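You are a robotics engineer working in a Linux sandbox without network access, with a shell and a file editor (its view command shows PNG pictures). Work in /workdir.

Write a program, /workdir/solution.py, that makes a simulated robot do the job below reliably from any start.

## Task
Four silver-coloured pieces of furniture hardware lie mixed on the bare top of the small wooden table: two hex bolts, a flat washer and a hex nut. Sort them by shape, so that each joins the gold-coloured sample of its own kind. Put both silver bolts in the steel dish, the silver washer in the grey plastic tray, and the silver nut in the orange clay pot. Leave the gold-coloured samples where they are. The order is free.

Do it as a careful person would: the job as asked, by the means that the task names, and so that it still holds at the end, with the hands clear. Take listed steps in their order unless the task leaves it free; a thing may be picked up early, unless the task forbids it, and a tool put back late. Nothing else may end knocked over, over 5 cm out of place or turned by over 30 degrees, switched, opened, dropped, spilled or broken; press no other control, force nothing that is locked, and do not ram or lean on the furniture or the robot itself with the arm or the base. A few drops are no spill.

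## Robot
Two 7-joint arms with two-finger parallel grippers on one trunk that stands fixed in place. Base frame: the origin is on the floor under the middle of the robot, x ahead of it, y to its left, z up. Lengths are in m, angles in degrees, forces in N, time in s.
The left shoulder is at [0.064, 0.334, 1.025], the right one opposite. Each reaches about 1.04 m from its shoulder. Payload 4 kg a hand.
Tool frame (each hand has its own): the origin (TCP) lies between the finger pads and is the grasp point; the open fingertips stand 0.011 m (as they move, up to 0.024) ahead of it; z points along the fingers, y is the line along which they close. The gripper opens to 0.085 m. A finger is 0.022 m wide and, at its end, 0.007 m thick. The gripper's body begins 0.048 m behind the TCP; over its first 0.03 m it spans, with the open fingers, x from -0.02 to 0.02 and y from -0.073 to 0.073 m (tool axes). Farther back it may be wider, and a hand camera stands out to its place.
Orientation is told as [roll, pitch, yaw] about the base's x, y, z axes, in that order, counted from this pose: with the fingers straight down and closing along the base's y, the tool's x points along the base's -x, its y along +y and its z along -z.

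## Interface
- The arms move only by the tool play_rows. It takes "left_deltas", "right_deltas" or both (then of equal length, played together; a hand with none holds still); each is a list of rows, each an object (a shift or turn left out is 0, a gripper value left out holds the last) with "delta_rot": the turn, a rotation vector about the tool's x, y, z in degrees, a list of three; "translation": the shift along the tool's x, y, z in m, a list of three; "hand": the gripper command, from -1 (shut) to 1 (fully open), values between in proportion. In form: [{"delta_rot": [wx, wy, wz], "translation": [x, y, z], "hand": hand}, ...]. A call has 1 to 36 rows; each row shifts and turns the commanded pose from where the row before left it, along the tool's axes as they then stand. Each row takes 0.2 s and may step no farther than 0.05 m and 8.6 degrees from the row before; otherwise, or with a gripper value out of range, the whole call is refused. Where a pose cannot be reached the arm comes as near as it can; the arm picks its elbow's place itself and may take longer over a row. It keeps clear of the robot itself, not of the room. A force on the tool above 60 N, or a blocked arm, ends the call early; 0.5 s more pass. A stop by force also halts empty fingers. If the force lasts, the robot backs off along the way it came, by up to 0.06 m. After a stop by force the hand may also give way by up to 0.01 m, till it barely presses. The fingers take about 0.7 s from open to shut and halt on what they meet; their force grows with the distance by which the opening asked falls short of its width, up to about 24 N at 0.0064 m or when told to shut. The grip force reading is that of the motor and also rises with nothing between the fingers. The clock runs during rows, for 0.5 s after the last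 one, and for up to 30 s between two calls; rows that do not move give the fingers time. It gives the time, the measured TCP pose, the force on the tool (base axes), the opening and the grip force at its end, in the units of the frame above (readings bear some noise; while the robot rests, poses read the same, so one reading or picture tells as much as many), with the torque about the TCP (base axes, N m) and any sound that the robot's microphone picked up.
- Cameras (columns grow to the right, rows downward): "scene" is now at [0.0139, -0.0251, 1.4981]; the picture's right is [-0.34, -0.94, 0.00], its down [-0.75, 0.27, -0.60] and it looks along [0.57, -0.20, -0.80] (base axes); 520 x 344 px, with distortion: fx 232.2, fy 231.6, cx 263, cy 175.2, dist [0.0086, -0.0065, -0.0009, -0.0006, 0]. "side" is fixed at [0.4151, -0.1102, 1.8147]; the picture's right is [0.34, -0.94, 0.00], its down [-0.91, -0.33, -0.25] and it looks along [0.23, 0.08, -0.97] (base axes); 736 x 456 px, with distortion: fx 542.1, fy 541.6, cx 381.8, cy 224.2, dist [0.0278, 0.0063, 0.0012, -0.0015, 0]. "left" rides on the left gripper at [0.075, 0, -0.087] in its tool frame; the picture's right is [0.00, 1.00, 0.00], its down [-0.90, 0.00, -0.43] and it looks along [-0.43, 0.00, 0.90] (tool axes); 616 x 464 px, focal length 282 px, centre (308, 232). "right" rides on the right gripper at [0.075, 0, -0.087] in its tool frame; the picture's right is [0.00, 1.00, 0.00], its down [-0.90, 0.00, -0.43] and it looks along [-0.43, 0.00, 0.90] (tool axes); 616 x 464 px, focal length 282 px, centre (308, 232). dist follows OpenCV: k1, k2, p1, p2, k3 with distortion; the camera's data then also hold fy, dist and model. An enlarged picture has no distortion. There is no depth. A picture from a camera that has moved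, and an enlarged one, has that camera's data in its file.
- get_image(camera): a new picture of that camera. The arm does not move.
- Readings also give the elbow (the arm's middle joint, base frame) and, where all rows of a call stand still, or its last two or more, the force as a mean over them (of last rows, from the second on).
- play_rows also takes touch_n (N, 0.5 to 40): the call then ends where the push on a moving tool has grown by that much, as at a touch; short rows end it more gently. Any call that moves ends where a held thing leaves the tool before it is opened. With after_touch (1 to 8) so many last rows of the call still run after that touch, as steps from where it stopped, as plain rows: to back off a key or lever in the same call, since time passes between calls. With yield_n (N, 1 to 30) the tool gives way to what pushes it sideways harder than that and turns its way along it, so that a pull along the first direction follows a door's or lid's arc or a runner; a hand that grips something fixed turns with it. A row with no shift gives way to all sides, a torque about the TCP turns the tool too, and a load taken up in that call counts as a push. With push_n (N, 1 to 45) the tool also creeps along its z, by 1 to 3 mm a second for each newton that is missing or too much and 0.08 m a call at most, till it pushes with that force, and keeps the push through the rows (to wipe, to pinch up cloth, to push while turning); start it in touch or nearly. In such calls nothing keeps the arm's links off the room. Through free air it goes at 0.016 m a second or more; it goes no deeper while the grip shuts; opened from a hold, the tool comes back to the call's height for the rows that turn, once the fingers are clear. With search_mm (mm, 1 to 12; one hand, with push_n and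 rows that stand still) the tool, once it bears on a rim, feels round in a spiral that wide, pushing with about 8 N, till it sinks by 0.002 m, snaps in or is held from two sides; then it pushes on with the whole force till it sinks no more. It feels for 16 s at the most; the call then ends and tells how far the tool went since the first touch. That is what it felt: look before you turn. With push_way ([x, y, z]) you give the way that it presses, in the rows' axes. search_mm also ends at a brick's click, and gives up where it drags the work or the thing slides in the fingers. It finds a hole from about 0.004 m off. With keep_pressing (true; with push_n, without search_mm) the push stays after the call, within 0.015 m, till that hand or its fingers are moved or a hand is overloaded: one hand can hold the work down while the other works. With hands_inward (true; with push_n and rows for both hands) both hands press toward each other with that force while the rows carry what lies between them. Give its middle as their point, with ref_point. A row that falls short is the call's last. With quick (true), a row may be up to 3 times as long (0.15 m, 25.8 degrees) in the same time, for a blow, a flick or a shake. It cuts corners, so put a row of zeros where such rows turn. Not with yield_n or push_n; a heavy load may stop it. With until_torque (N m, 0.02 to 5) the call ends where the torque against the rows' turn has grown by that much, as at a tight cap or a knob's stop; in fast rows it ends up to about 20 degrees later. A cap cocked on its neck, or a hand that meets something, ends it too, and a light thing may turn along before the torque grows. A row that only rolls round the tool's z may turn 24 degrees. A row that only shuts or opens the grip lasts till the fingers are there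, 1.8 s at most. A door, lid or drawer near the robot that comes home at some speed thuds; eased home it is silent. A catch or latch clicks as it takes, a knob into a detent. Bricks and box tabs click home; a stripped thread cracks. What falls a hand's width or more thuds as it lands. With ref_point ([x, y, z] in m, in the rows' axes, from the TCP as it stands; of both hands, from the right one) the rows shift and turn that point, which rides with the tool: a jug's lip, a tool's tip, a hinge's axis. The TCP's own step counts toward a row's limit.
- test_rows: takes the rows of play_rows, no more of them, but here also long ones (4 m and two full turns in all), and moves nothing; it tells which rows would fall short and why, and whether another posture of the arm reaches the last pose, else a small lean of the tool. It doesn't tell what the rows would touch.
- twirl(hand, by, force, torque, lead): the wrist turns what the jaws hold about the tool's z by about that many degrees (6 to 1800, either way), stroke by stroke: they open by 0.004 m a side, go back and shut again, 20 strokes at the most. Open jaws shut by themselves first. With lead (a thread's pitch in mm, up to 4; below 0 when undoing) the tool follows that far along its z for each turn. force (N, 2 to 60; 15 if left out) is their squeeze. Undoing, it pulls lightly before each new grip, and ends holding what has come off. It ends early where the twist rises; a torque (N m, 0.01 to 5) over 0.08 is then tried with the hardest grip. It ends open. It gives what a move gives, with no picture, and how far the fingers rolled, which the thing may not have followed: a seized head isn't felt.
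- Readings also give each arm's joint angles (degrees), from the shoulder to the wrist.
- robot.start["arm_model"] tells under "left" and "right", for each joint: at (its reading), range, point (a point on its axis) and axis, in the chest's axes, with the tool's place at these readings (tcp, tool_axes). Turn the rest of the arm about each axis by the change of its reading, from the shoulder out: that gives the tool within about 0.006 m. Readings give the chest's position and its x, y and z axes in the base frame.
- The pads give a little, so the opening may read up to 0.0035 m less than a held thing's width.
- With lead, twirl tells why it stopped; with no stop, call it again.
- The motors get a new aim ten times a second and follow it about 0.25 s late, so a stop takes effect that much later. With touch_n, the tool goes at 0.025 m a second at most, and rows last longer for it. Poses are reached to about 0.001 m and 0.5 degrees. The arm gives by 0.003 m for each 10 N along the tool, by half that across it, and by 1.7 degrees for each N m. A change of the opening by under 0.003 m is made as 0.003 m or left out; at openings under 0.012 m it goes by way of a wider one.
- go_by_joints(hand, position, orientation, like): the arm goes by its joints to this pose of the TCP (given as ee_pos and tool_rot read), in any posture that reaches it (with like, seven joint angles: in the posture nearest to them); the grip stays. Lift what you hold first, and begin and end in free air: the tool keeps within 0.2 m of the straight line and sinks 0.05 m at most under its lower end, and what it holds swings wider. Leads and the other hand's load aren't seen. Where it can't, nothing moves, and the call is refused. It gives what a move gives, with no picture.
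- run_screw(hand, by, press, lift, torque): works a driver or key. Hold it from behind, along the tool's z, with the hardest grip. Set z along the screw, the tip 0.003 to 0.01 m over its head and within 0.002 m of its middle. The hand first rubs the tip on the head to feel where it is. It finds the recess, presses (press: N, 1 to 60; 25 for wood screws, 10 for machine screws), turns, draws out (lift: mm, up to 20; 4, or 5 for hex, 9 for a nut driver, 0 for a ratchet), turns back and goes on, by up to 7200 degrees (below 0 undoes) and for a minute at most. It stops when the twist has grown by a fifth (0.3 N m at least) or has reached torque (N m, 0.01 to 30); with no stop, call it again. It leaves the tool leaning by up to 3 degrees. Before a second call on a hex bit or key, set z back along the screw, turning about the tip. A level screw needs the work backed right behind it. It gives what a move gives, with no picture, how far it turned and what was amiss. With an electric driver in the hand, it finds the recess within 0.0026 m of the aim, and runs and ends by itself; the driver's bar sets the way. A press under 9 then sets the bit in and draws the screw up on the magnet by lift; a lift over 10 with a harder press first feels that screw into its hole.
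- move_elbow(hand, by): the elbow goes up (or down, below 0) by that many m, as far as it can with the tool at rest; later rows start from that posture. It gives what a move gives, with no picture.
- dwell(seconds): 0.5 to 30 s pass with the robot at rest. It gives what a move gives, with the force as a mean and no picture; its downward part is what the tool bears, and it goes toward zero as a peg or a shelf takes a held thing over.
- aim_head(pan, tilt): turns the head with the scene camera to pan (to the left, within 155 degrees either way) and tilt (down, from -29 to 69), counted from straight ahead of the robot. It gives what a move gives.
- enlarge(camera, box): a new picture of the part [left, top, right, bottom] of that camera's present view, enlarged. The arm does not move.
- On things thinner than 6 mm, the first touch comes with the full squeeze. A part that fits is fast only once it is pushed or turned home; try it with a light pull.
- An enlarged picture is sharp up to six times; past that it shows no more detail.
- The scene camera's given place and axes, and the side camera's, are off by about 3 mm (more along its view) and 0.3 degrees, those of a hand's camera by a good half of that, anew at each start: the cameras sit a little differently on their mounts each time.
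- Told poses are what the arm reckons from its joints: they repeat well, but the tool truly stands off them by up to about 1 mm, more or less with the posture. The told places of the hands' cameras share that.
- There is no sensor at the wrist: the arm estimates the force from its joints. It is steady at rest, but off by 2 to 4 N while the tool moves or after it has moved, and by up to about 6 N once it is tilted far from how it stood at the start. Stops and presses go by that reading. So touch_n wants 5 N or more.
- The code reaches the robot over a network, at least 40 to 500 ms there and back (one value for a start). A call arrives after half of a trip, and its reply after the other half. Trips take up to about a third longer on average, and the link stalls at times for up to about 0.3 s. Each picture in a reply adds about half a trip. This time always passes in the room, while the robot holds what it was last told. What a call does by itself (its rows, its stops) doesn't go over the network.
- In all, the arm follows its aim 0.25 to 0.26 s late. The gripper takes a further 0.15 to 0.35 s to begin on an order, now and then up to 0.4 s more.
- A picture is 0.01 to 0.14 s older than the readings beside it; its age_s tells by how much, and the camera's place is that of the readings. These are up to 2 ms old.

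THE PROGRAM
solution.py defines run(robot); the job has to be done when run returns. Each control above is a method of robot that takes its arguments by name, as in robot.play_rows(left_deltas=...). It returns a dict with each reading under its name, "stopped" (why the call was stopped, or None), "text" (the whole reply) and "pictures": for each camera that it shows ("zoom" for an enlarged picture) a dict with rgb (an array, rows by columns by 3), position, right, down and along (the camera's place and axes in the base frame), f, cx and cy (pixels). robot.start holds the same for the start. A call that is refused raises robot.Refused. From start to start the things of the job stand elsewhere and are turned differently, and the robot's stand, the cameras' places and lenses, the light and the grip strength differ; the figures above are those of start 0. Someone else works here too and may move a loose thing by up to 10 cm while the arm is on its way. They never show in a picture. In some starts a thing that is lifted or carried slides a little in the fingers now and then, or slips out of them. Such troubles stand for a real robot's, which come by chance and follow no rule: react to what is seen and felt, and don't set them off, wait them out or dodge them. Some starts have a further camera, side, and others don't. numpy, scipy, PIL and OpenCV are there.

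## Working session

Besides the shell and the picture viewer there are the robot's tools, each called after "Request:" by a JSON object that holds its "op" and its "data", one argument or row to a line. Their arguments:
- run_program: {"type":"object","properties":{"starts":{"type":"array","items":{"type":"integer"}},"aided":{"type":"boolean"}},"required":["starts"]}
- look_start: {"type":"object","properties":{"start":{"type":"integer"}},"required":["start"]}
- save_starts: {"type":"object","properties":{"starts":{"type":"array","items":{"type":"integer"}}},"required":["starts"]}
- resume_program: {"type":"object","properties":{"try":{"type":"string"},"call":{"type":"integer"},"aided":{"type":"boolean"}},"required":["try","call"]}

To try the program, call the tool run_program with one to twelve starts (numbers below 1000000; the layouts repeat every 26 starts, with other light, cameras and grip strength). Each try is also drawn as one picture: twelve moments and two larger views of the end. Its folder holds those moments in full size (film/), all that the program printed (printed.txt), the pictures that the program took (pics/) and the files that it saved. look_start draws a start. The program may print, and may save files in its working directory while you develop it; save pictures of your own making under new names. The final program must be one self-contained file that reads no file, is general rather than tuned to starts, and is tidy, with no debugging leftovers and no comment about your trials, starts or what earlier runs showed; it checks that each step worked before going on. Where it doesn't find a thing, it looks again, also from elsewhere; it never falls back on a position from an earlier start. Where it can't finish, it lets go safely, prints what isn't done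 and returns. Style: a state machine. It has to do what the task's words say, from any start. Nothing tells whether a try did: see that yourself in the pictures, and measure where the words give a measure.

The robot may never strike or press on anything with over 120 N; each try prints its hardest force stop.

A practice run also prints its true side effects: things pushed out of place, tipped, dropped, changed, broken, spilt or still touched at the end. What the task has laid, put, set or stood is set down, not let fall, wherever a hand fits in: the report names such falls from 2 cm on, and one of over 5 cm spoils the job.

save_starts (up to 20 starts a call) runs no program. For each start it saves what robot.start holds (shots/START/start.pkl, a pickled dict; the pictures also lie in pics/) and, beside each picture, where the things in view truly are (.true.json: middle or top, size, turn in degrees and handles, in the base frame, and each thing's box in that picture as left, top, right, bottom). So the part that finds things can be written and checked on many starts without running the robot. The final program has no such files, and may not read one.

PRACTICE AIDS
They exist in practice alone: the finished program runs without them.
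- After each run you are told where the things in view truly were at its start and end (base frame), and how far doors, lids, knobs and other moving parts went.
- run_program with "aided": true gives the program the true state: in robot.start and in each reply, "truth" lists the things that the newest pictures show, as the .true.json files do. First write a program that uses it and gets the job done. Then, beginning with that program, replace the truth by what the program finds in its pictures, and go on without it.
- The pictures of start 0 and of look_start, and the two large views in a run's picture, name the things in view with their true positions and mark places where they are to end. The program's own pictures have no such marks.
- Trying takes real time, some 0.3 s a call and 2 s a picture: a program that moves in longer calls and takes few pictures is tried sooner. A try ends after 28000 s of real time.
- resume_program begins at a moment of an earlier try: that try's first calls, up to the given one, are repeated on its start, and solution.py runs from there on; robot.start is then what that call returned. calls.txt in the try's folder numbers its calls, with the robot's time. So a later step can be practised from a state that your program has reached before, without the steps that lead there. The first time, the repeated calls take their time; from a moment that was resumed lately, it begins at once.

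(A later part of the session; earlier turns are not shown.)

```bash
cd /workdir && ls && wc -l src/*.py solution.py
```

```text
build.py
dbg.py
dev.txt
ed.py
head.txt
kin.py
lib.py
mont.py
offline.py
pics
room.py
runs
rv.py
shots
show.py
solution.py
src
src_bak1
start0
summ.py
t1.py
tv.py
v
   296 src/a_geometry.py
   382 src/b_vision.py
   290 src/c_motion.py
   178 src/d_plan.py
   383 src/e_machine.py
  1585 solution.py
  3114 total
```

```bash
cd /workdir && cat src/a_geometry.py src/b_vision.py
```

```text
"""Sort two silver bolts, a washer and a nut into the vessels that hold their gold samples.

The left arm folds away and the right arm does the work. A state machine finds the table,
the vessels and the parts in pictures, plans each grip together with its set-down against
a model of the corner, and checks every step by sight or feel before it goes on.
Lengths are in metres and angles in radians, except where the robot wants degrees.
"""
import itertools
from collections import Counter
from dataclasses import dataclass, field, replace

import cv2
import numpy as np
from scipy.spatial.transform import Rotation

DEG = np.pi / 180
UP = np.array([0.0, 0.0, 1.0])

VESSEL_FOR = {"bolt": "dish", "washer": "tray", "nut": "pot"}
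WANTED = Counter(bolt=2, washer=1, nut=1)

# Sizes of the furniture and the things.
TOP = 0.800
TABLE_HALF = np.array([0.25, 0.30])
TRAY_HALF = np.array([0.094, 0.062])
FLOOR = {"dish": 0.004, "tray": 0.003, "pot": 0.005}
HEIGHT = {"dish": 0.031, "tray": 0.034, "pot": 0.078,
          "bolt": 0.020, "washer": 0.003, "nut": 0.013}
RADIUS = {"dish": 0.055, "tray": 0.113, "pot": 0.043,
          "bolt": 0.028, "washer": 0.020, "nut": 0.014}
NUT_FLATS = 0.024
HEAD_LENGTH, HEAD_RADIUS, SHANK_RADIUS, BOLT_AXIS = 0.008, 0.011, 0.006, 0.009

# Fixtures round the table as rounded boxes: low corner, high corner, rounding.
# x and y count from the middle of the table, z from the floor.
FIXTURES = [
    ((0.25, -3.0, 0.0), (1.0, 3.0, 3.0), 0.0),         # wall
    ((0.21, -0.065, 1.16), (0.3, 0.065, 1.34), 0.0),   # gas alarm
    ((0.24, 0.0, 1.3), (0.24, 0.0, 3.0), 0.015),       # its conduit
    ((-0.45, 0.325, 0.0), (0.3, 1.1, 1.255), 0.0),     # furnace
    ((-0.395, 0.357, 1.25), (0.3, 1.1, 3.0), 0.0),     # its duct
    ((-0.52, 0.35, 0.6), (-0.4, 1.1, 1.05), 0.0),      # its controls
    ((0.035, 0.24, 1.10), (0.035, 0.4, 3.0), 0.06),    # its flue
]
# The robot's own mast, head and deck, in the base frame.
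TRUNK = [
    ((-0.04, 0.0, 0.7), (-0.02, 0.0, 1.5), 0.035),
    ((-0.02, 0.0, 1.5), (0.0, 0.0, 1.52), 0.09),
    ((-0.15, -0.55, 0.6), (0.17, 0.55, 0.76), 0.0),
]

# A pose is [x, y, z, tilt_x, tilt_y, spin]: the place of the point TIP ahead of the TCP,
# a level rotation vector, and a turn about the vertical that is never wrapped.
TIP = 0.024
FINGERS_DOWN = np.diag([-1.0, 1.0, -1.0])
FULL_OPENING = 0.085
PAD_HALF = 0.011
CAMERA_PLACE = np.array([0.075, 0.0, -0.087 - TIP])


class Setback(Exception):
    """A step did not work out; the message says what was seen or felt."""


@dataclass
class Thing:
    """A part or a vessel. A bolt's yaw points at its head, a nut's at a corner."""
    kind: str
    xy: np.ndarray
    yaw: float = 0.0
    length: float = 0.051
    base: float = 0.0
    contents: list = field(default_factory=list)

    def place(self, points):
        """Own frame to base frame."""
        return points @ turn(self.yaw).T + [*self.xy, TOP + self.base]

    def local(self, xy):
        return (xy - self.xy) @ turn(self.yaw)[:2, :2]

    def outside(self, xy):
        """How far places lie outside the thing, seen from above."""
        own = self.local(xy)
        if self.kind == "tray":
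            return (np.abs(own) - TRAY_HALF).max(-1)
        return norm(own) - RADIUS[self.kind]

    def heights(self, xy):
        """Height of the thing's upper side over the table at these places."""
        own = self.local(xy)
        tall = HEIGHT[self.kind]
        if self.kind == "pot":
            return np.interp(norm(own), [0.023, 0.0335, 0.038, 0.0385, 0.043],
                             [FLOOR["pot"], 0.062, 0.062, tall, tall], right=0)
        if self.kind == "dish":
            return np.interp(norm(own), [0.037, 0.052, 0.055],
                             [FLOOR["dish"], tall, tall], right=0)
        if self.kind == "tray":
            return np.interp(self.outside(xy), [-0.007, -0.004, 0],
                             [FLOOR["tray"], tall, tall], right=0)
        if self.kind == "bolt":
            along, across = own[..., 0], np.abs(own[..., 1])
            radius = np.where(along > self.length / 2 - HEAD_LENGTH, HEAD_RADIUS, SHANK_RADIUS)
            crown = BOLT_AXIS + np.sqrt(np.maximum(radius ** 2 - across ** 2, 0))
            return (self.base + crown) * (across < radius) * (np.abs(along) < self.length / 2)
        return (self.base + tall) * (self.outside(xy) < 0)

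    def surface(self):
        """Points on a part, in the base frame."""
        if self.kind != "bolt":
            radius = RADIUS[self.kind]
            return self.place(np.vstack([ring(radius, 0), ring(radius / 2, 0),
                                         ring(radius, HEIGHT[self.kind])]))
        end = self.length / 2
        rings = [ring(SHANK_RADIUS, s, 8) for s in np.linspace(-end, end - HEAD_LENGTH, 6)]
        rings += [ring(BOLT_AXIS, s, 8) for s in (end - HEAD_LENGTH, end)]
        return self.place(np.vstack(rings)[:, [2, 0, 1]] + BOLT_AXIS * UP)

    def move_to(self, other):
        """Take another thing's place and turn, along with the contents."""
        for thing in self.contents:
            thing.xy = other.place(np.append(self.local(thing.xy), 0))[:2]
            thing.yaw += other.yaw - self.yaw
        self.xy, self.yaw = other.xy, other.yaw

    def middle(self):
        return self.place(HEIGHT[self.kind] / 2 * UP)


def norm(vectors):
    return np.linalg.norm(vectors, axis=-1)


def bearing(vectors):
    return np.arctan2(vectors[..., 1], vectors[..., 0])


def wrap(angle, period=2 * np.pi):
    return (angle + period / 2) % period - period / 2


def turn(yaw):
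    c, s = np.cos(yaw), np.sin(yaw)
    return np.array([[c, -s, 0], [s, c, 0], [0, 0, 1]])


def ring(radius, z, count=24):
    angles = np.arange(count) * 2 * np.pi / count
    return np.stack([radius * np.cos(angles), radius * np.sin(angles), np.full(count, z)], 1)


def combinations(*axes):
    return np.array(list(itertools.product(*axes)), float)


def lattice(low, high, step):
    """Places in a rectangle, as an array of rows (along x) by columns (along y) by 2."""
    axes = [np.arange(a, b + step / 2, step) for a, b in zip(low, high)]
    return np.stack(np.meshgrid(*axes, indexing="ij"), -1)


def at_height(places, height):
    """Points so high over places on the table."""
    return np.concatenate([places, np.full_like(places[..., :1], TOP + height)], -1)


def disc(radius):
    return cv2.getStructuringElement(cv2.MORPH_ELLIPSE, (2 * radius + 1,) * 2)


def attitude(poses):
    """Tool axes (as matrix columns) of one pose or of many."""
    tilt = Rotation.from_rotvec(poses[..., 3:] * [1, 1, 0])
    spin = Rotation.from_rotvec(poses[..., 3:] * UP)
    return (tilt * spin).as_matrix() @ FINGERS_DOWN


def tool_axes(angles):
    """Tool axes from rows of yaw, lean (along the closing line) and pitch (about it)."""
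    return Rotation.from_euler("ZXY", angles).as_matrix() @ FINGERS_DOWN


def carried(poses, points):
    """Where points that ride with the tool are at one pose or at many."""
    return points @ np.swapaxes(attitude(poses), -1, -2) + poses[..., None, :3]


def raised(pose, by):
    return pose + [0, 0, by, 0, 0, 0]


def fingertip_reach(opening):
    """How far the fingertips stand ahead of the pose's point; they swing on links."""
    return np.sqrt(0.0575 ** 2 - (opening / 2 - 0.0055) ** 2) - 0.033 - TIP


def finger_points(opening):
    """Points on the edges of the fingers and their links, in tool axes."""
    face, tip = opening / 2, fingertip_reach(opening)
    knuckle = (face + 0.031, tip - 0.050)
    root = (0.067, np.interp(opening, [0, 0.05, 0.085], [-0.088, -0.100, -0.112]))
    edges = [
        (PAD_HALF, (face, tip), (face + 0.007, tip)),
        (PAD_HALF / 3, (face, tip), (face + 0.007, tip)),
        (PAD_HALF, (face + 0.007, tip), (face + 0.007, tip - 0.038)),
        (0.007, (face + 0.013, tip - 0.007), (face + 0.013, tip - 0.037)),
        (0.008, (face + 0.013, tip - 0.037), (face + 0.021, tip - 0.0415)),
        (0.012, (face + 0.023, tip - 0.0425), (face + 0.030, tip - 0.046)),
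        (0.012, knuckle, root),
        (0.004, knuckle, root),
        (0.019, (face + 0.006, tip - 0.060), (0.015, -0.105)),
    ]
    side = [(x, *point) for x, a, b in edges
            for point in np.linspace(a, b, int(norm(np.subtract(a, b)) / 0.005) + 2)]
    return np.vstack([np.array(side) * mirror for mirror in combinations((1, -1), (1, -1), [1])])


def body_points():
    """Points on the rest of the hand: barrel, wrist, plug box, camera and sensor housing."""
    boxes = [((-0.054, -0.017, -0.145), (-0.036, 0.017, -0.108)),
             ((0.066, -0.014, -0.140), (0.098, 0.014, -0.108)),
             ((0.045, -0.046, -0.191), (0.079, 0.046, -0.164))]
    rings = [(0.039, -0.127), (0.040, -0.19), (0.044, -0.23), (0.048, -0.27),
             (0.055, -0.31), (0.055, -0.35), (0.045, -0.38)]
    return np.vstack([*(ring(radius, z, 16) for radius, z in rings),
                      *(combinations(*np.linspace(a, b, 3).T) for a, b in boxes)])


def hand_points(opening):
    return np.vstack([finger_points(opening), body_points()])


def thinned(points, cell=0.012):
    """Fewer points that still span the same shape."""
    points = points[np.argsort(-norm(points[:, :2]))]
    return points[np.unique(np.round(points / cell), axis=0, return_index=True)[1]]


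class Relief:
    """Height map of the table top with some things on it."""
    STEP = 0.001

    def __init__(self, table, things):
        self.low = table - TABLE_HALF - 0.08
        places = lattice(self.low, table + TABLE_HALF + 0.08, self.STEP)
        heights = np.zeros(places.shape[:2], np.float32)
        for thing in itertools.chain(things, *(t.contents for t in things)):
            ends = (thing.xy - self.low)[:, None] + np.array([-1.1, 1.1]) * RADIUS[thing.kind]
            patch = tuple(slice(*end) for end in np.maximum(ends / self.STEP, 0).astype(int))
            heights[patch] = np.maximum(heights[patch], thing.heights(places[patch]))
        self.widened = {0: heights + TOP}

    def rise(self, points, margin):
        """How far each set of points must go up to clear the things, widened by a margin."""
        cells = round(margin / self.STEP)
        if cells not in self.widened:
            self.widened[cells] = cv2.dilate(self.widened[0], disc(cells))
        heights = self.widened[cells]
        index = tuple(np.clip((points[..., k] - self.low[k]) / self.STEP + 0.5,
                              0, heights.shape[k] - 1).astype(np.int32) for k in (0, 1))
        return (heights[index] - points[..., 2]).max(-1)


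class World:
    """What is known of the corner: where the table is and what stands on and round it."""

    def __init__(self, table):
        self.table = table
        self.vessels = {}
        self.parts = []
        self.other_arm = []

    def relief(self, without=None):
        parts = [part for part in self.parts if part is not without]
        return Relief(self.table, [*self.vessels.values(), *parts])

    def gap(self, points):
        """Distance of each point from the nearest fixture or other part of the robot."""
        shift = np.append(self.table, 0)
        boxes = [(low + shift, high + shift, r) for low, high, r in FIXTURES]
        return np.min([norm(points - np.clip(points, low, high)) - r
                       for low, high, r in boxes + TRUNK + self.other_arm], axis=0)

    def forget(self, part):
        self.parts = [other for other in self.parts if norm(other.xy - part.xy) > 0.015]

    def places(self, step):
        return lattice(self.table - TABLE_HALF, self.table + TABLE_HALF, step)

    def is_bare(self, xy):
        return (self.off_table(xy) < -0.004
                and all(vessel.outside(xy) > 0.003 for vessel in self.vessels.values()))

    def off_table(self, xy):
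        return (np.abs(xy - self.table) - TABLE_HALF).max(-1)


# ----------------------------------------------------------------------------------------
# Seeing
# ----------------------------------------------------------------------------------------

# What stands out from the wood by its colour. Upright steel faces mirror the wood, so of
# the dish, the nut and the washer only the top shows.
SILHOUETTE = {
    "pot": np.vstack([ring(0.043, HEIGHT["pot"]), ring(0.042, 0.060), ring(0.028, 0)]),
    "dish": ring(RADIUS["dish"], HEIGHT["dish"]),
    "tray": combinations(*np.outer(TRAY_HALF, (-1, 1)), (0, HEIGHT["tray"])),
    "washer": ring(RADIUS["washer"], HEIGHT["washer"]),
    "nut": ring(RADIUS["nut"], HEIGHT["nut"], 6),
}


class View:
    """A picture as tones: warmth (log red/blue), redness (log red/green) and log brightness.
    What lies outside it, or behind one of the `hidden` clouds of points, reads as NaN."""
    WOOD_STEP = 0.005

    def __init__(self, picture, hidden=(), shift=0.0):
        self.eye = np.array(picture["position"], float) + shift
        self.axes = np.array([picture["right"], picture["down"], picture["along"]], float)
        self.focal = np.array([picture["f"], picture.get("fy", picture["f"])])
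        self.centre = np.array([picture["cx"], picture["cy"]]) - 0.5
        self.distortion = picture.get("dist", np.zeros(5))
        self.size = np.array(picture["rgb"].shape[1::-1])
        smooth = cv2.GaussianBlur(np.float32(picture["rgb"]), (0, 0), 0.8)
        red, green, blue = cv2.split(np.log(smooth + 4))
        self.tones = cv2.merge([red - blue, red - green, green])
        mask = np.zeros(red.shape, np.uint8)
        for points in hidden:
            cv2.fillConvexPoly(mask, cv2.convexHull(np.int32(self.project(points))), 1)
        self.tones[mask > 0] = np.nan
        self.wood = self.wood_corner = None

    def project(self, points):
        local = (points - self.eye) @ self.axes.T
        x, y = (np.clip(local[..., k] / np.maximum(local[..., 2], 1e-3), -5, 5) for k in (0, 1))
        k1, k2, p1, p2, k3 = self.distortion
        r2 = np.minimum(x * x + y * y, 3)
        gain = 1 + r2 * (k1 + r2 * (k2 + r2 * k3))
        bent = [x * gain + 2 * p1 * x * y + p2 * (r2 + 2 * x * x),
                y * gain + 2 * p2 * x * y + p1 * (r2 + 2 * y * y)]
        return np.stack(bent, -1) * self.focal + self.centre

    def sample(self, places, height):
        """The tones at places on a level over the table."""
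        pixels = self.project(at_height(places, height))
        return read_off(self.tones, pixels, borderValue=(np.nan,) * 3)

    def balanced(self, world):
        """Map the tones of the bare wood, which drift with the light across the table."""
        places = world.places(self.WOOD_STEP)
        tones = self.sample(places, 0)
        bare = np.isfinite(tones[..., 0]) & open_table(self.eye, world, places, 0)
        if bare.sum() < 10:
            raise Setback("a picture shows none of the table")
        typical = np.median(tones[bare], axis=0)
        self.wood, self.wood_corner = typical, places[0, 0]
        for _ in range(4):
            alike = bare & (np.abs(tones - self.wood)[..., :2] < (0.11, 0.07)).all(-1)
< truncated lines 361-371 >
...(places, height) - wood

    def grey(self, places, height):
        """0 for wood, gold and clay, 1 for steel and grey plastic."""
        return np.clip(-self.tint(places, height)[..., 0] / 0.35, 0, 1)

    def coloured_like(self, kind, places, height):
        """From 0 for wood to 1 for the colour of a kind of thing."""
        if kind == "pot":
            return np.clip(self.tint(places, height)[..., 1] / 0.3, 0, 1)
        gain = 1.7 if kind == "dish" else 1  # it mirrors the room, so is only just grey in places
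        return np.minimum(gain * self.grey(places, height), 1)


def read_off(image, pixels, **border):
    rows = np.float32(pixels).reshape(-1, *pixels.shape[-2:])
    return cv2.remap(image, rows, None, cv2.INTER_LINEAR, **border).reshape(*pixels.shape[:-1], -1)


def hand_clouds(pose, opening):
    """The palm, the fingers and their links, as clouds that hide things from the camera."""
    face, tip = opening / 2, fingertip_reach(opening)
    finger = np.vstack([combinations((-0.013, 0.013), (face - 0.002, face + 0.009), [tip + 0.002]),
                        combinations((-0.013, 0.013), (face - 0.002, face + 0.014),
                                     (tip - 0.007, tip - 0.04))])
    links = np.vstack([combinations((-0.015, 0.015), (face, face + 0.031), [tip - 0.04]),
                       combinations((-0.021, 0.021), (face - 0.001, face + 0.01), [tip - 0.04]),
                       combinations((-0.021, 0.021), (0.005, 0.075), [-0.11])])
    palm = combinations((-0.042, 0.042), (-0.04, 0.04), (-0.12, -0.09))
    clouds = [palm, finger, links, finger * [1, -1, 1], links * [1, -1, 1]]
    return [carried(pose, cloud) for cloud in clouds]


def mounting_error(view, pose, opening):
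    """How far the hand camera sits from its told place, in tool axes, judged by where the
    edges of the finger pads show in its picture."""
    face, tip = opening / 2, fingertip_reach(opening) - 0.0014
    near, far, back, root = PAD_HALF, -PAD_HALF, face + 0.0072, tip - 0.030
    edges = np.array([((near - 0.003, face, tip), (far + 0.003, face, tip)),
                      ((near - 0.0006, face, tip - 0.0006), (near - 0.0006, back, tip - 0.0006)),
                      ((far, face, tip - 0.003), (far, face, root)),
                      ((near, back, tip - 0.003), (near, back, root))])
    edges = np.vstack([edges, edges * [1, -1, 1]])
    points = np.linspace(edges[:, 0], edges[:, 1], 10)
    along = np.diff(view.project(carried(pose, edges)), axis=1)[:, 0]
    across = 1.5 * along[:, ::-1] * [1, -1] / norm(along)[:, None]
    error = np.zeros(3)
    for span, count in ((0.008, 17), (0.0012, 9)):
        trials = error + combinations(*[np.linspace(-span, span, count)] * 3)
        pixels = view.project(carried(pose, points - trials[:, None, None]))
        sides = [read_off(view.tones, (pixels + side).reshape(len(trials), -1, 2))
                 for side in (across, -across)]
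        error = trials[np.argmax(np.sqrt(norm(sides[0] - sides[1])).mean(1))]
    return error


def find_table(views):
    """The middle of the table top, from where wood ends at its back and sides, or None.
    The front edge is no help: the table's own frame lies behind it."""
    step, band = 0.005, 4
    places = lattice((0.0, -1.0), (1.5, 1.0), step)
    half = np.round(TABLE_HALF / step)
    cells = lattice(-half - band, half + band, 1)
    inset = half - np.abs(cells)
    back, sides = (np.sign(inset[..., k]) * (inset[..., k] <= band) * (inset[..., 1 - k] > band)
                   for k in (0, 1))
    scores = np.zeros((2, *places.shape[:2]))
    for view in views:
        warmth = view.sample(places, 0)[..., 0]
        shown = np.float32(np.isfinite(warmth))
        for score, edge in zip(scores, (back * (cells[..., 0] > 0), sides)):
            strips = [np.float32(strip / strip.sum()) for strip in (edge > 0, edge < 0)]
            shares = [cv2.filter2D(shown, -1, strip) for strip in strips]
            inner, outer = (cv2.filter2D(np.nan_to_num(warmth), -1, strip) / (share + 0.01)
                            for strip, share in zip(strips, shares))
            score += (inner - outer).clip(0) * np.minimum(*shares)
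    agreement = scores.clip(0).prod(0)
    best = np.unravel_index(np.argmax(agreement), agreement.shape)
    return places[best] if agreement[best] > 0.15 ** 2 else None


def cast(eye, points, height):
    """Where the lines of sight through points meet a level over the table."""
    rays = points - eye
    return eye[:2] + rays[..., :2] * (TOP + height - eye[2]) / np.minimum(rays[..., 2:], -1e-3)


def outline(eye, points, height, count=60):
    """Places round the silhouette of a cloud of points, cast on a level, and their normals."""
    corners = cv2.convexHull(np.float32(cast(eye, points, height)))[:, 0]
    sides = np.roll(corners, -1, 0) - corners
    way = np.cumsum([0, *norm(sides)])
    marks = (np.arange(count) + 0.5) * way[-1] / count
    index = np.searchsorted(way, marks) - 1
    along = sides[index] / norm(sides[index])[:, None]
    return corners[index] + along * (marks - way[index])[:, None], along[:, ::-1] * [1, -1]


def open_table(eye, world, places, height, border=0.004):
    """Which places are seen against the table top, and not before or behind a vessel."""
    free = world.off_table(cast(eye, at_height(places, height), 0)) < -border
    for vessel in world.vessels.values():
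        body = np.vstack([SILHOUETTE[vessel.kind], ring(0.042 * (vessel.kind == "dish"), 0)])
        rim, normals = outline(eye, vessel.place(body), height, 30)
        near = ((places > rim.min(0) - 0.02) & (places < rim.max(0) + 0.02)).all(-1)
        free[near] &= (places[near] @ normals.T - (rim * normals).sum(1)).max(-1) > 0.004
    return free


def edge_strengths(view, thing, blur, shifts=np.zeros((1, 2))):
    """How sharply the thing's colour ends along its outline, for each shift of the thing."""
    height = thing.base + HEIGHT[thing.kind]
    blur = max(blur, 1.5 * norm(thing.middle() - view.eye) / view.focal[0])
    depths = np.linspace(-2.25, 2.25, 10)
    weights = -depths * np.exp(-depths ** 2 / 2)
    rim, normals = outline(view.eye, thing.place(SILHOUETTE[thing.kind]), height)
    probes = rim[:, None] + normals[:, None] * depths[:, None] * blur + shifts[:, None, None]
    steps = view.coloured_like(thing.kind, probes, height) @ weights
    return steps.clip(0) / weights.clip(0).sum()


def fit(view, thing, span, swing=0.0):
    """Shift and turn a thing until its outline lies on the picture's edges.
    Gives None if too little of the outline is in view or has an edge under it."""
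    while span > 0.0004:
        shifts = lattice((-span, -span), (span, span), span / 3).reshape(-1, 2)
        trials = []
        for yaw in thing.yaw + np.unique(np.linspace(-swing, swing, 7)):
            turned = replace(thing, yaw=yaw)
            edges = edge_strengths(view, turned, max(span / 3, 0.0012), shifts)
            scores = np.sqrt(np.nan_to_num(edges, nan=0.3) + 0.1).mean(1)
            best = np.argmax(scores)
            trials.append((scores[best], replace(turned, xy=thing.xy + shifts[best]), edges[best]))
        _, thing, edges = max(trials, key=lambda trial: trial[0])
        span, swing = span / 2, swing / 2
    shown = np.isfinite(edges)
    return thing if shown.mean() > 0.35 and (edges[shown] > 0.2).mean() > 0.6 else None


def seen_gone(view, thing):
    """Whether a view shows that a thing is no longer where it was, even if it shows only some
    of that place."""
    if thing.kind in FLOOR:
        signs, needed = edge_strengths(view, thing, 0.003)[0], 0.4
    else:
        crest = {"bolt": np.linspace((-0.016, 0, 0.011), (0.012, 0, 0.011), 24),
                 "washer": ring(0.0145, HEIGHT["washer"]), "nut": ring(0.0095, HEIGHT["nut"])}
        points = thing.place(crest[thing.kind])
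        signs, needed = view.grey(points[:, :2], points[0, 2] - TOP), 0.7
    signs = signs[np.isfinite(signs)]
    return len(signs) >= 12 and (signs > 0.25).mean() < needed


def blobs(mask, places, least_area, unseen=None):
    """The places of each patch of a mask, largest first, but for those that reach the unseen."""
    cell = np.prod(places[1, 1] - places[0, 0])
    count, labels, stats, _ = cv2.connectedComponentsWithStats(np.uint8(mask))
    cut = set() if unseen is None else set(labels[cv2.dilate(np.uint8(unseen), disc(2)) > 0])
    found = [places[labels == i] for i in range(1, count)
             if stats[i, cv2.CC_STAT_AREA] * cell > least_area and i not in cut]
    return sorted(found, key=len, reverse=True)


def long_axis(blob):
    return bearing(np.linalg.eigh(np.cov(blob.T))[1][:, 1])


def extent(blob):
    """Length and breadth of a patch."""
    return np.ptp(blob @ turn(long_axis(blob))[:2, :2], axis=0)


def find_vessels(view, world):
    places = world.places(0.003)
    found = []
    for kind, least, most in (("pot", 0.05, 0.2), ("dish", 0.08, 0.13), ("tray", 0.15, 0.26)):
        mask = np.uint8(view.coloured_like(kind, places, HEIGHT[kind]) > 0.45)
        contours, _ = cv2.findContours(mask, cv2.RETR_LIST, cv2.CHAIN_APPROX_SIMPLE)
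        for contour in contours:
            if cv2.contourArea(contour) < 300:
                cv2.fillPoly(mask, [contour], 1)
        for blob in blobs(cv2.morphologyEx(mask, cv2.MORPH_OPEN, disc(6)), places, 0.002):
            if not least < extent(blob)[0] < most:
                continue
            guess = Thing(kind, blob.mean(0), long_axis(blob) if kind == "tray" else 0.0)
            vessel = fit(view, guess, 0.03, 12 * DEG if kind == "tray" else 0.0)
            if vessel:
                found.append(vessel)
                break
    return found


def bolt_from(blob, base=0.0):
    """A bolt along a patch: the wider end is the head, and the shank gives the axis."""
    bolt = Thing("bolt", blob.mean(0), long_axis(blob), base=base)
    for _ in range(3):
        along, across = bolt.local(blob).T
        tail, head = along < along.min() + 0.011, along > along.max() - 0.011
        if np.std(across[tail]) > np.std(across[head]):
            bolt.yaw, head = bolt.yaw + np.pi, tail
        if (~head).sum() > 20:
            bolt.xy = blob[~head].mean(0)
            bolt.yaw += wrap(long_axis(blob[~head]) - bolt.yaw, np.pi)
    along = bolt.local(blob)[:, 0]
    bolt.xy = bolt.place(np.array([(along.min() + along.max()) / 2, 0, 0]))[:2]
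    bolt.length = np.clip(np.ptp(along), 0.04, 0.053)
    return bolt


def part_from(view, blob):
    """Tell a grey patch's kind by its size and shape, and find how the part lies."""
    length, breadth = extent(blob)
    if length > 0.066 or breadth < 0.005:
        return None
    if length > 0.033 and breadth < 0.028:
        return bolt_from(blob)
    if length > 0.033:
        guess = Thing("washer", blob.mean(0))
        return fit(view, guess, 0.008) or guess
    guess = Thing("nut", blob.mean(0))
    return fit(view, guess, 0.004, 30 * DEG) or guess


def find_parts(view, world):
    """The silver parts that lie on the bare table in a view."""
    height = 0.010
    places = world.places(0.001)
    grey = view.grey(places, height)
    unseen = np.isnan(grey) | ~steeply_seen(view.eye, places)
    mask = cv2.morphologyEx(np.uint8(grey > 0.5), cv2.MORPH_CLOSE, disc(1))
    # Near an edge of the table, long straight runs of grey are the room behind it.
    runs = sum(cv2.morphologyEx(np.uint8(~(grey < 0.35)), cv2.MORPH_OPEN, np.ones(line))
               for line in ((1, 65), (65, 1)))
    room = cv2.dilate(runs, disc(1)) > 0
    room &= ~open_table(view.eye, world, places, height, 0.012)
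    mask &= open_table(view.eye, world, places, height, -0.002) & ~room
    parts = [part_from(view, blob) for blob in blobs(mask, places, 130e-6, unseen)]
    return [part for part in parts if part and world.is_bare(part.xy)]


def steeply_seen(eye, places):
    return norm(places - eye[:2]) < 1.5 * (eye[2] - TOP)


def surroundings(part):
    return part.xy + ring(RADIUS[part.kind] + 0.003, 0)[:, :2]


def share_in_sight(eye, world, part):
    """How much of a part's surroundings shows from a place, clear of the vessels."""
    around = surroundings(part)
    return (steeply_seen(eye, around) & open_table(eye, world, around, 0.01, -0.05)).mean()


@dataclass
class Look:
    """A view into a vessel, the hand's pose for it, and the vessel as it stood."""
    pose: np.ndarray
    view: View
    vessel: Thing


def inside(vessel):
    """Places over a vessel, and which of them lie well within its wall."""
    half = TRAY_HALF if vessel.kind == "tray" else np.full(2, RADIUS[vessel.kind])
    places = lattice(-half, half, 0.001) @ turn(vessel.yaw)[:2, :2].T + vessel.xy
    return places, vessel.outside(places) < (-0.016 if vessel.kind == "pot" else -0.009)


def lying_in(vessel, kind, blob):
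    if kind == "bolt":
        return bolt_from(blob, FLOOR[vessel.kind])
    return Thing(kind, blob.mean(0), base=FLOOR[vessel.kind])


def find_sample(view, vessel):
    """The gold sample in a vessel, as a list of none or one. The pot's dark floor is so
    narrow that its sample can only lie near the middle."""
    kind = next(part for part, home in VESSEL_FOR.items() if home == vessel.kind)
    if vessel.kind == "pot":
        return [Thing(kind, vessel.xy, base=FLOOR["pot"])]
    places, within = inside(vessel)
    height = FLOOR[vessel.kind] + HEIGHT[kind] / 2
    within &= vessel.outside(
        cast(view.eye, at_height(places, height), HEIGHT[vessel.kind])) < -0.008
    gold = np.uint8(within & (view.grey(places, height) < 0.15))
    found = blobs(cv2.morphologyEx(gold, cv2.MORPH_CLOSE, disc(2)), places, 150e-6)
    return [lying_in(vessel, kind, blob) for blob in found[:1]]


def find_newcomer(before, after, kind):
    """The part that shows as new edges or a new colour in the later of two looks, or None."""
    vessel = after.vessel
    places, within = inside(vessel)
    height = FLOOR[vessel.kind] + HEIGHT[kind] * (1.3 if vessel.kind == "pot" else 0.5)
    old, new = (cv2.GaussianBlur(look.view.sample(inside(look.vessel)[0], height), (0, 0), 0.9)
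                for look in (before, after))
    old_edges, new_edges = (np.nan_to_num(norm(np.dstack(np.gradient(tones, axis=(0, 1)))), nan=nan)
                            for tones, nan in ((old, 9), (new, 0)))
    least, reach = (0.022, 8) if kind == "washer" else (0.06, 4)
    fresh = new_edges - 1.3 * cv2.dilate(old_edges, disc(1)) > least
    if vessel.kind == "pot":
        fresh |= cv2.erode(np.uint8(np.abs(new - old)[..., 0] > 0.3), disc(1)) > 0
    _, labels, stats, _ = cv2.connectedComponentsWithStats(np.uint8(fresh & within))
    strokes = np.uint8((labels > 0) & (stats[labels, cv2.CC_STAT_AREA] > 25))
    found = blobs(cv2.morphologyEx(strokes, cv2.MORPH_CLOSE, disc(reach)), places, 150e-6)
    found = [blob for blob in found if extent(blob)[0] < 0.085]
    return lying_in(vessel, kind, found[0]) if found else None
```

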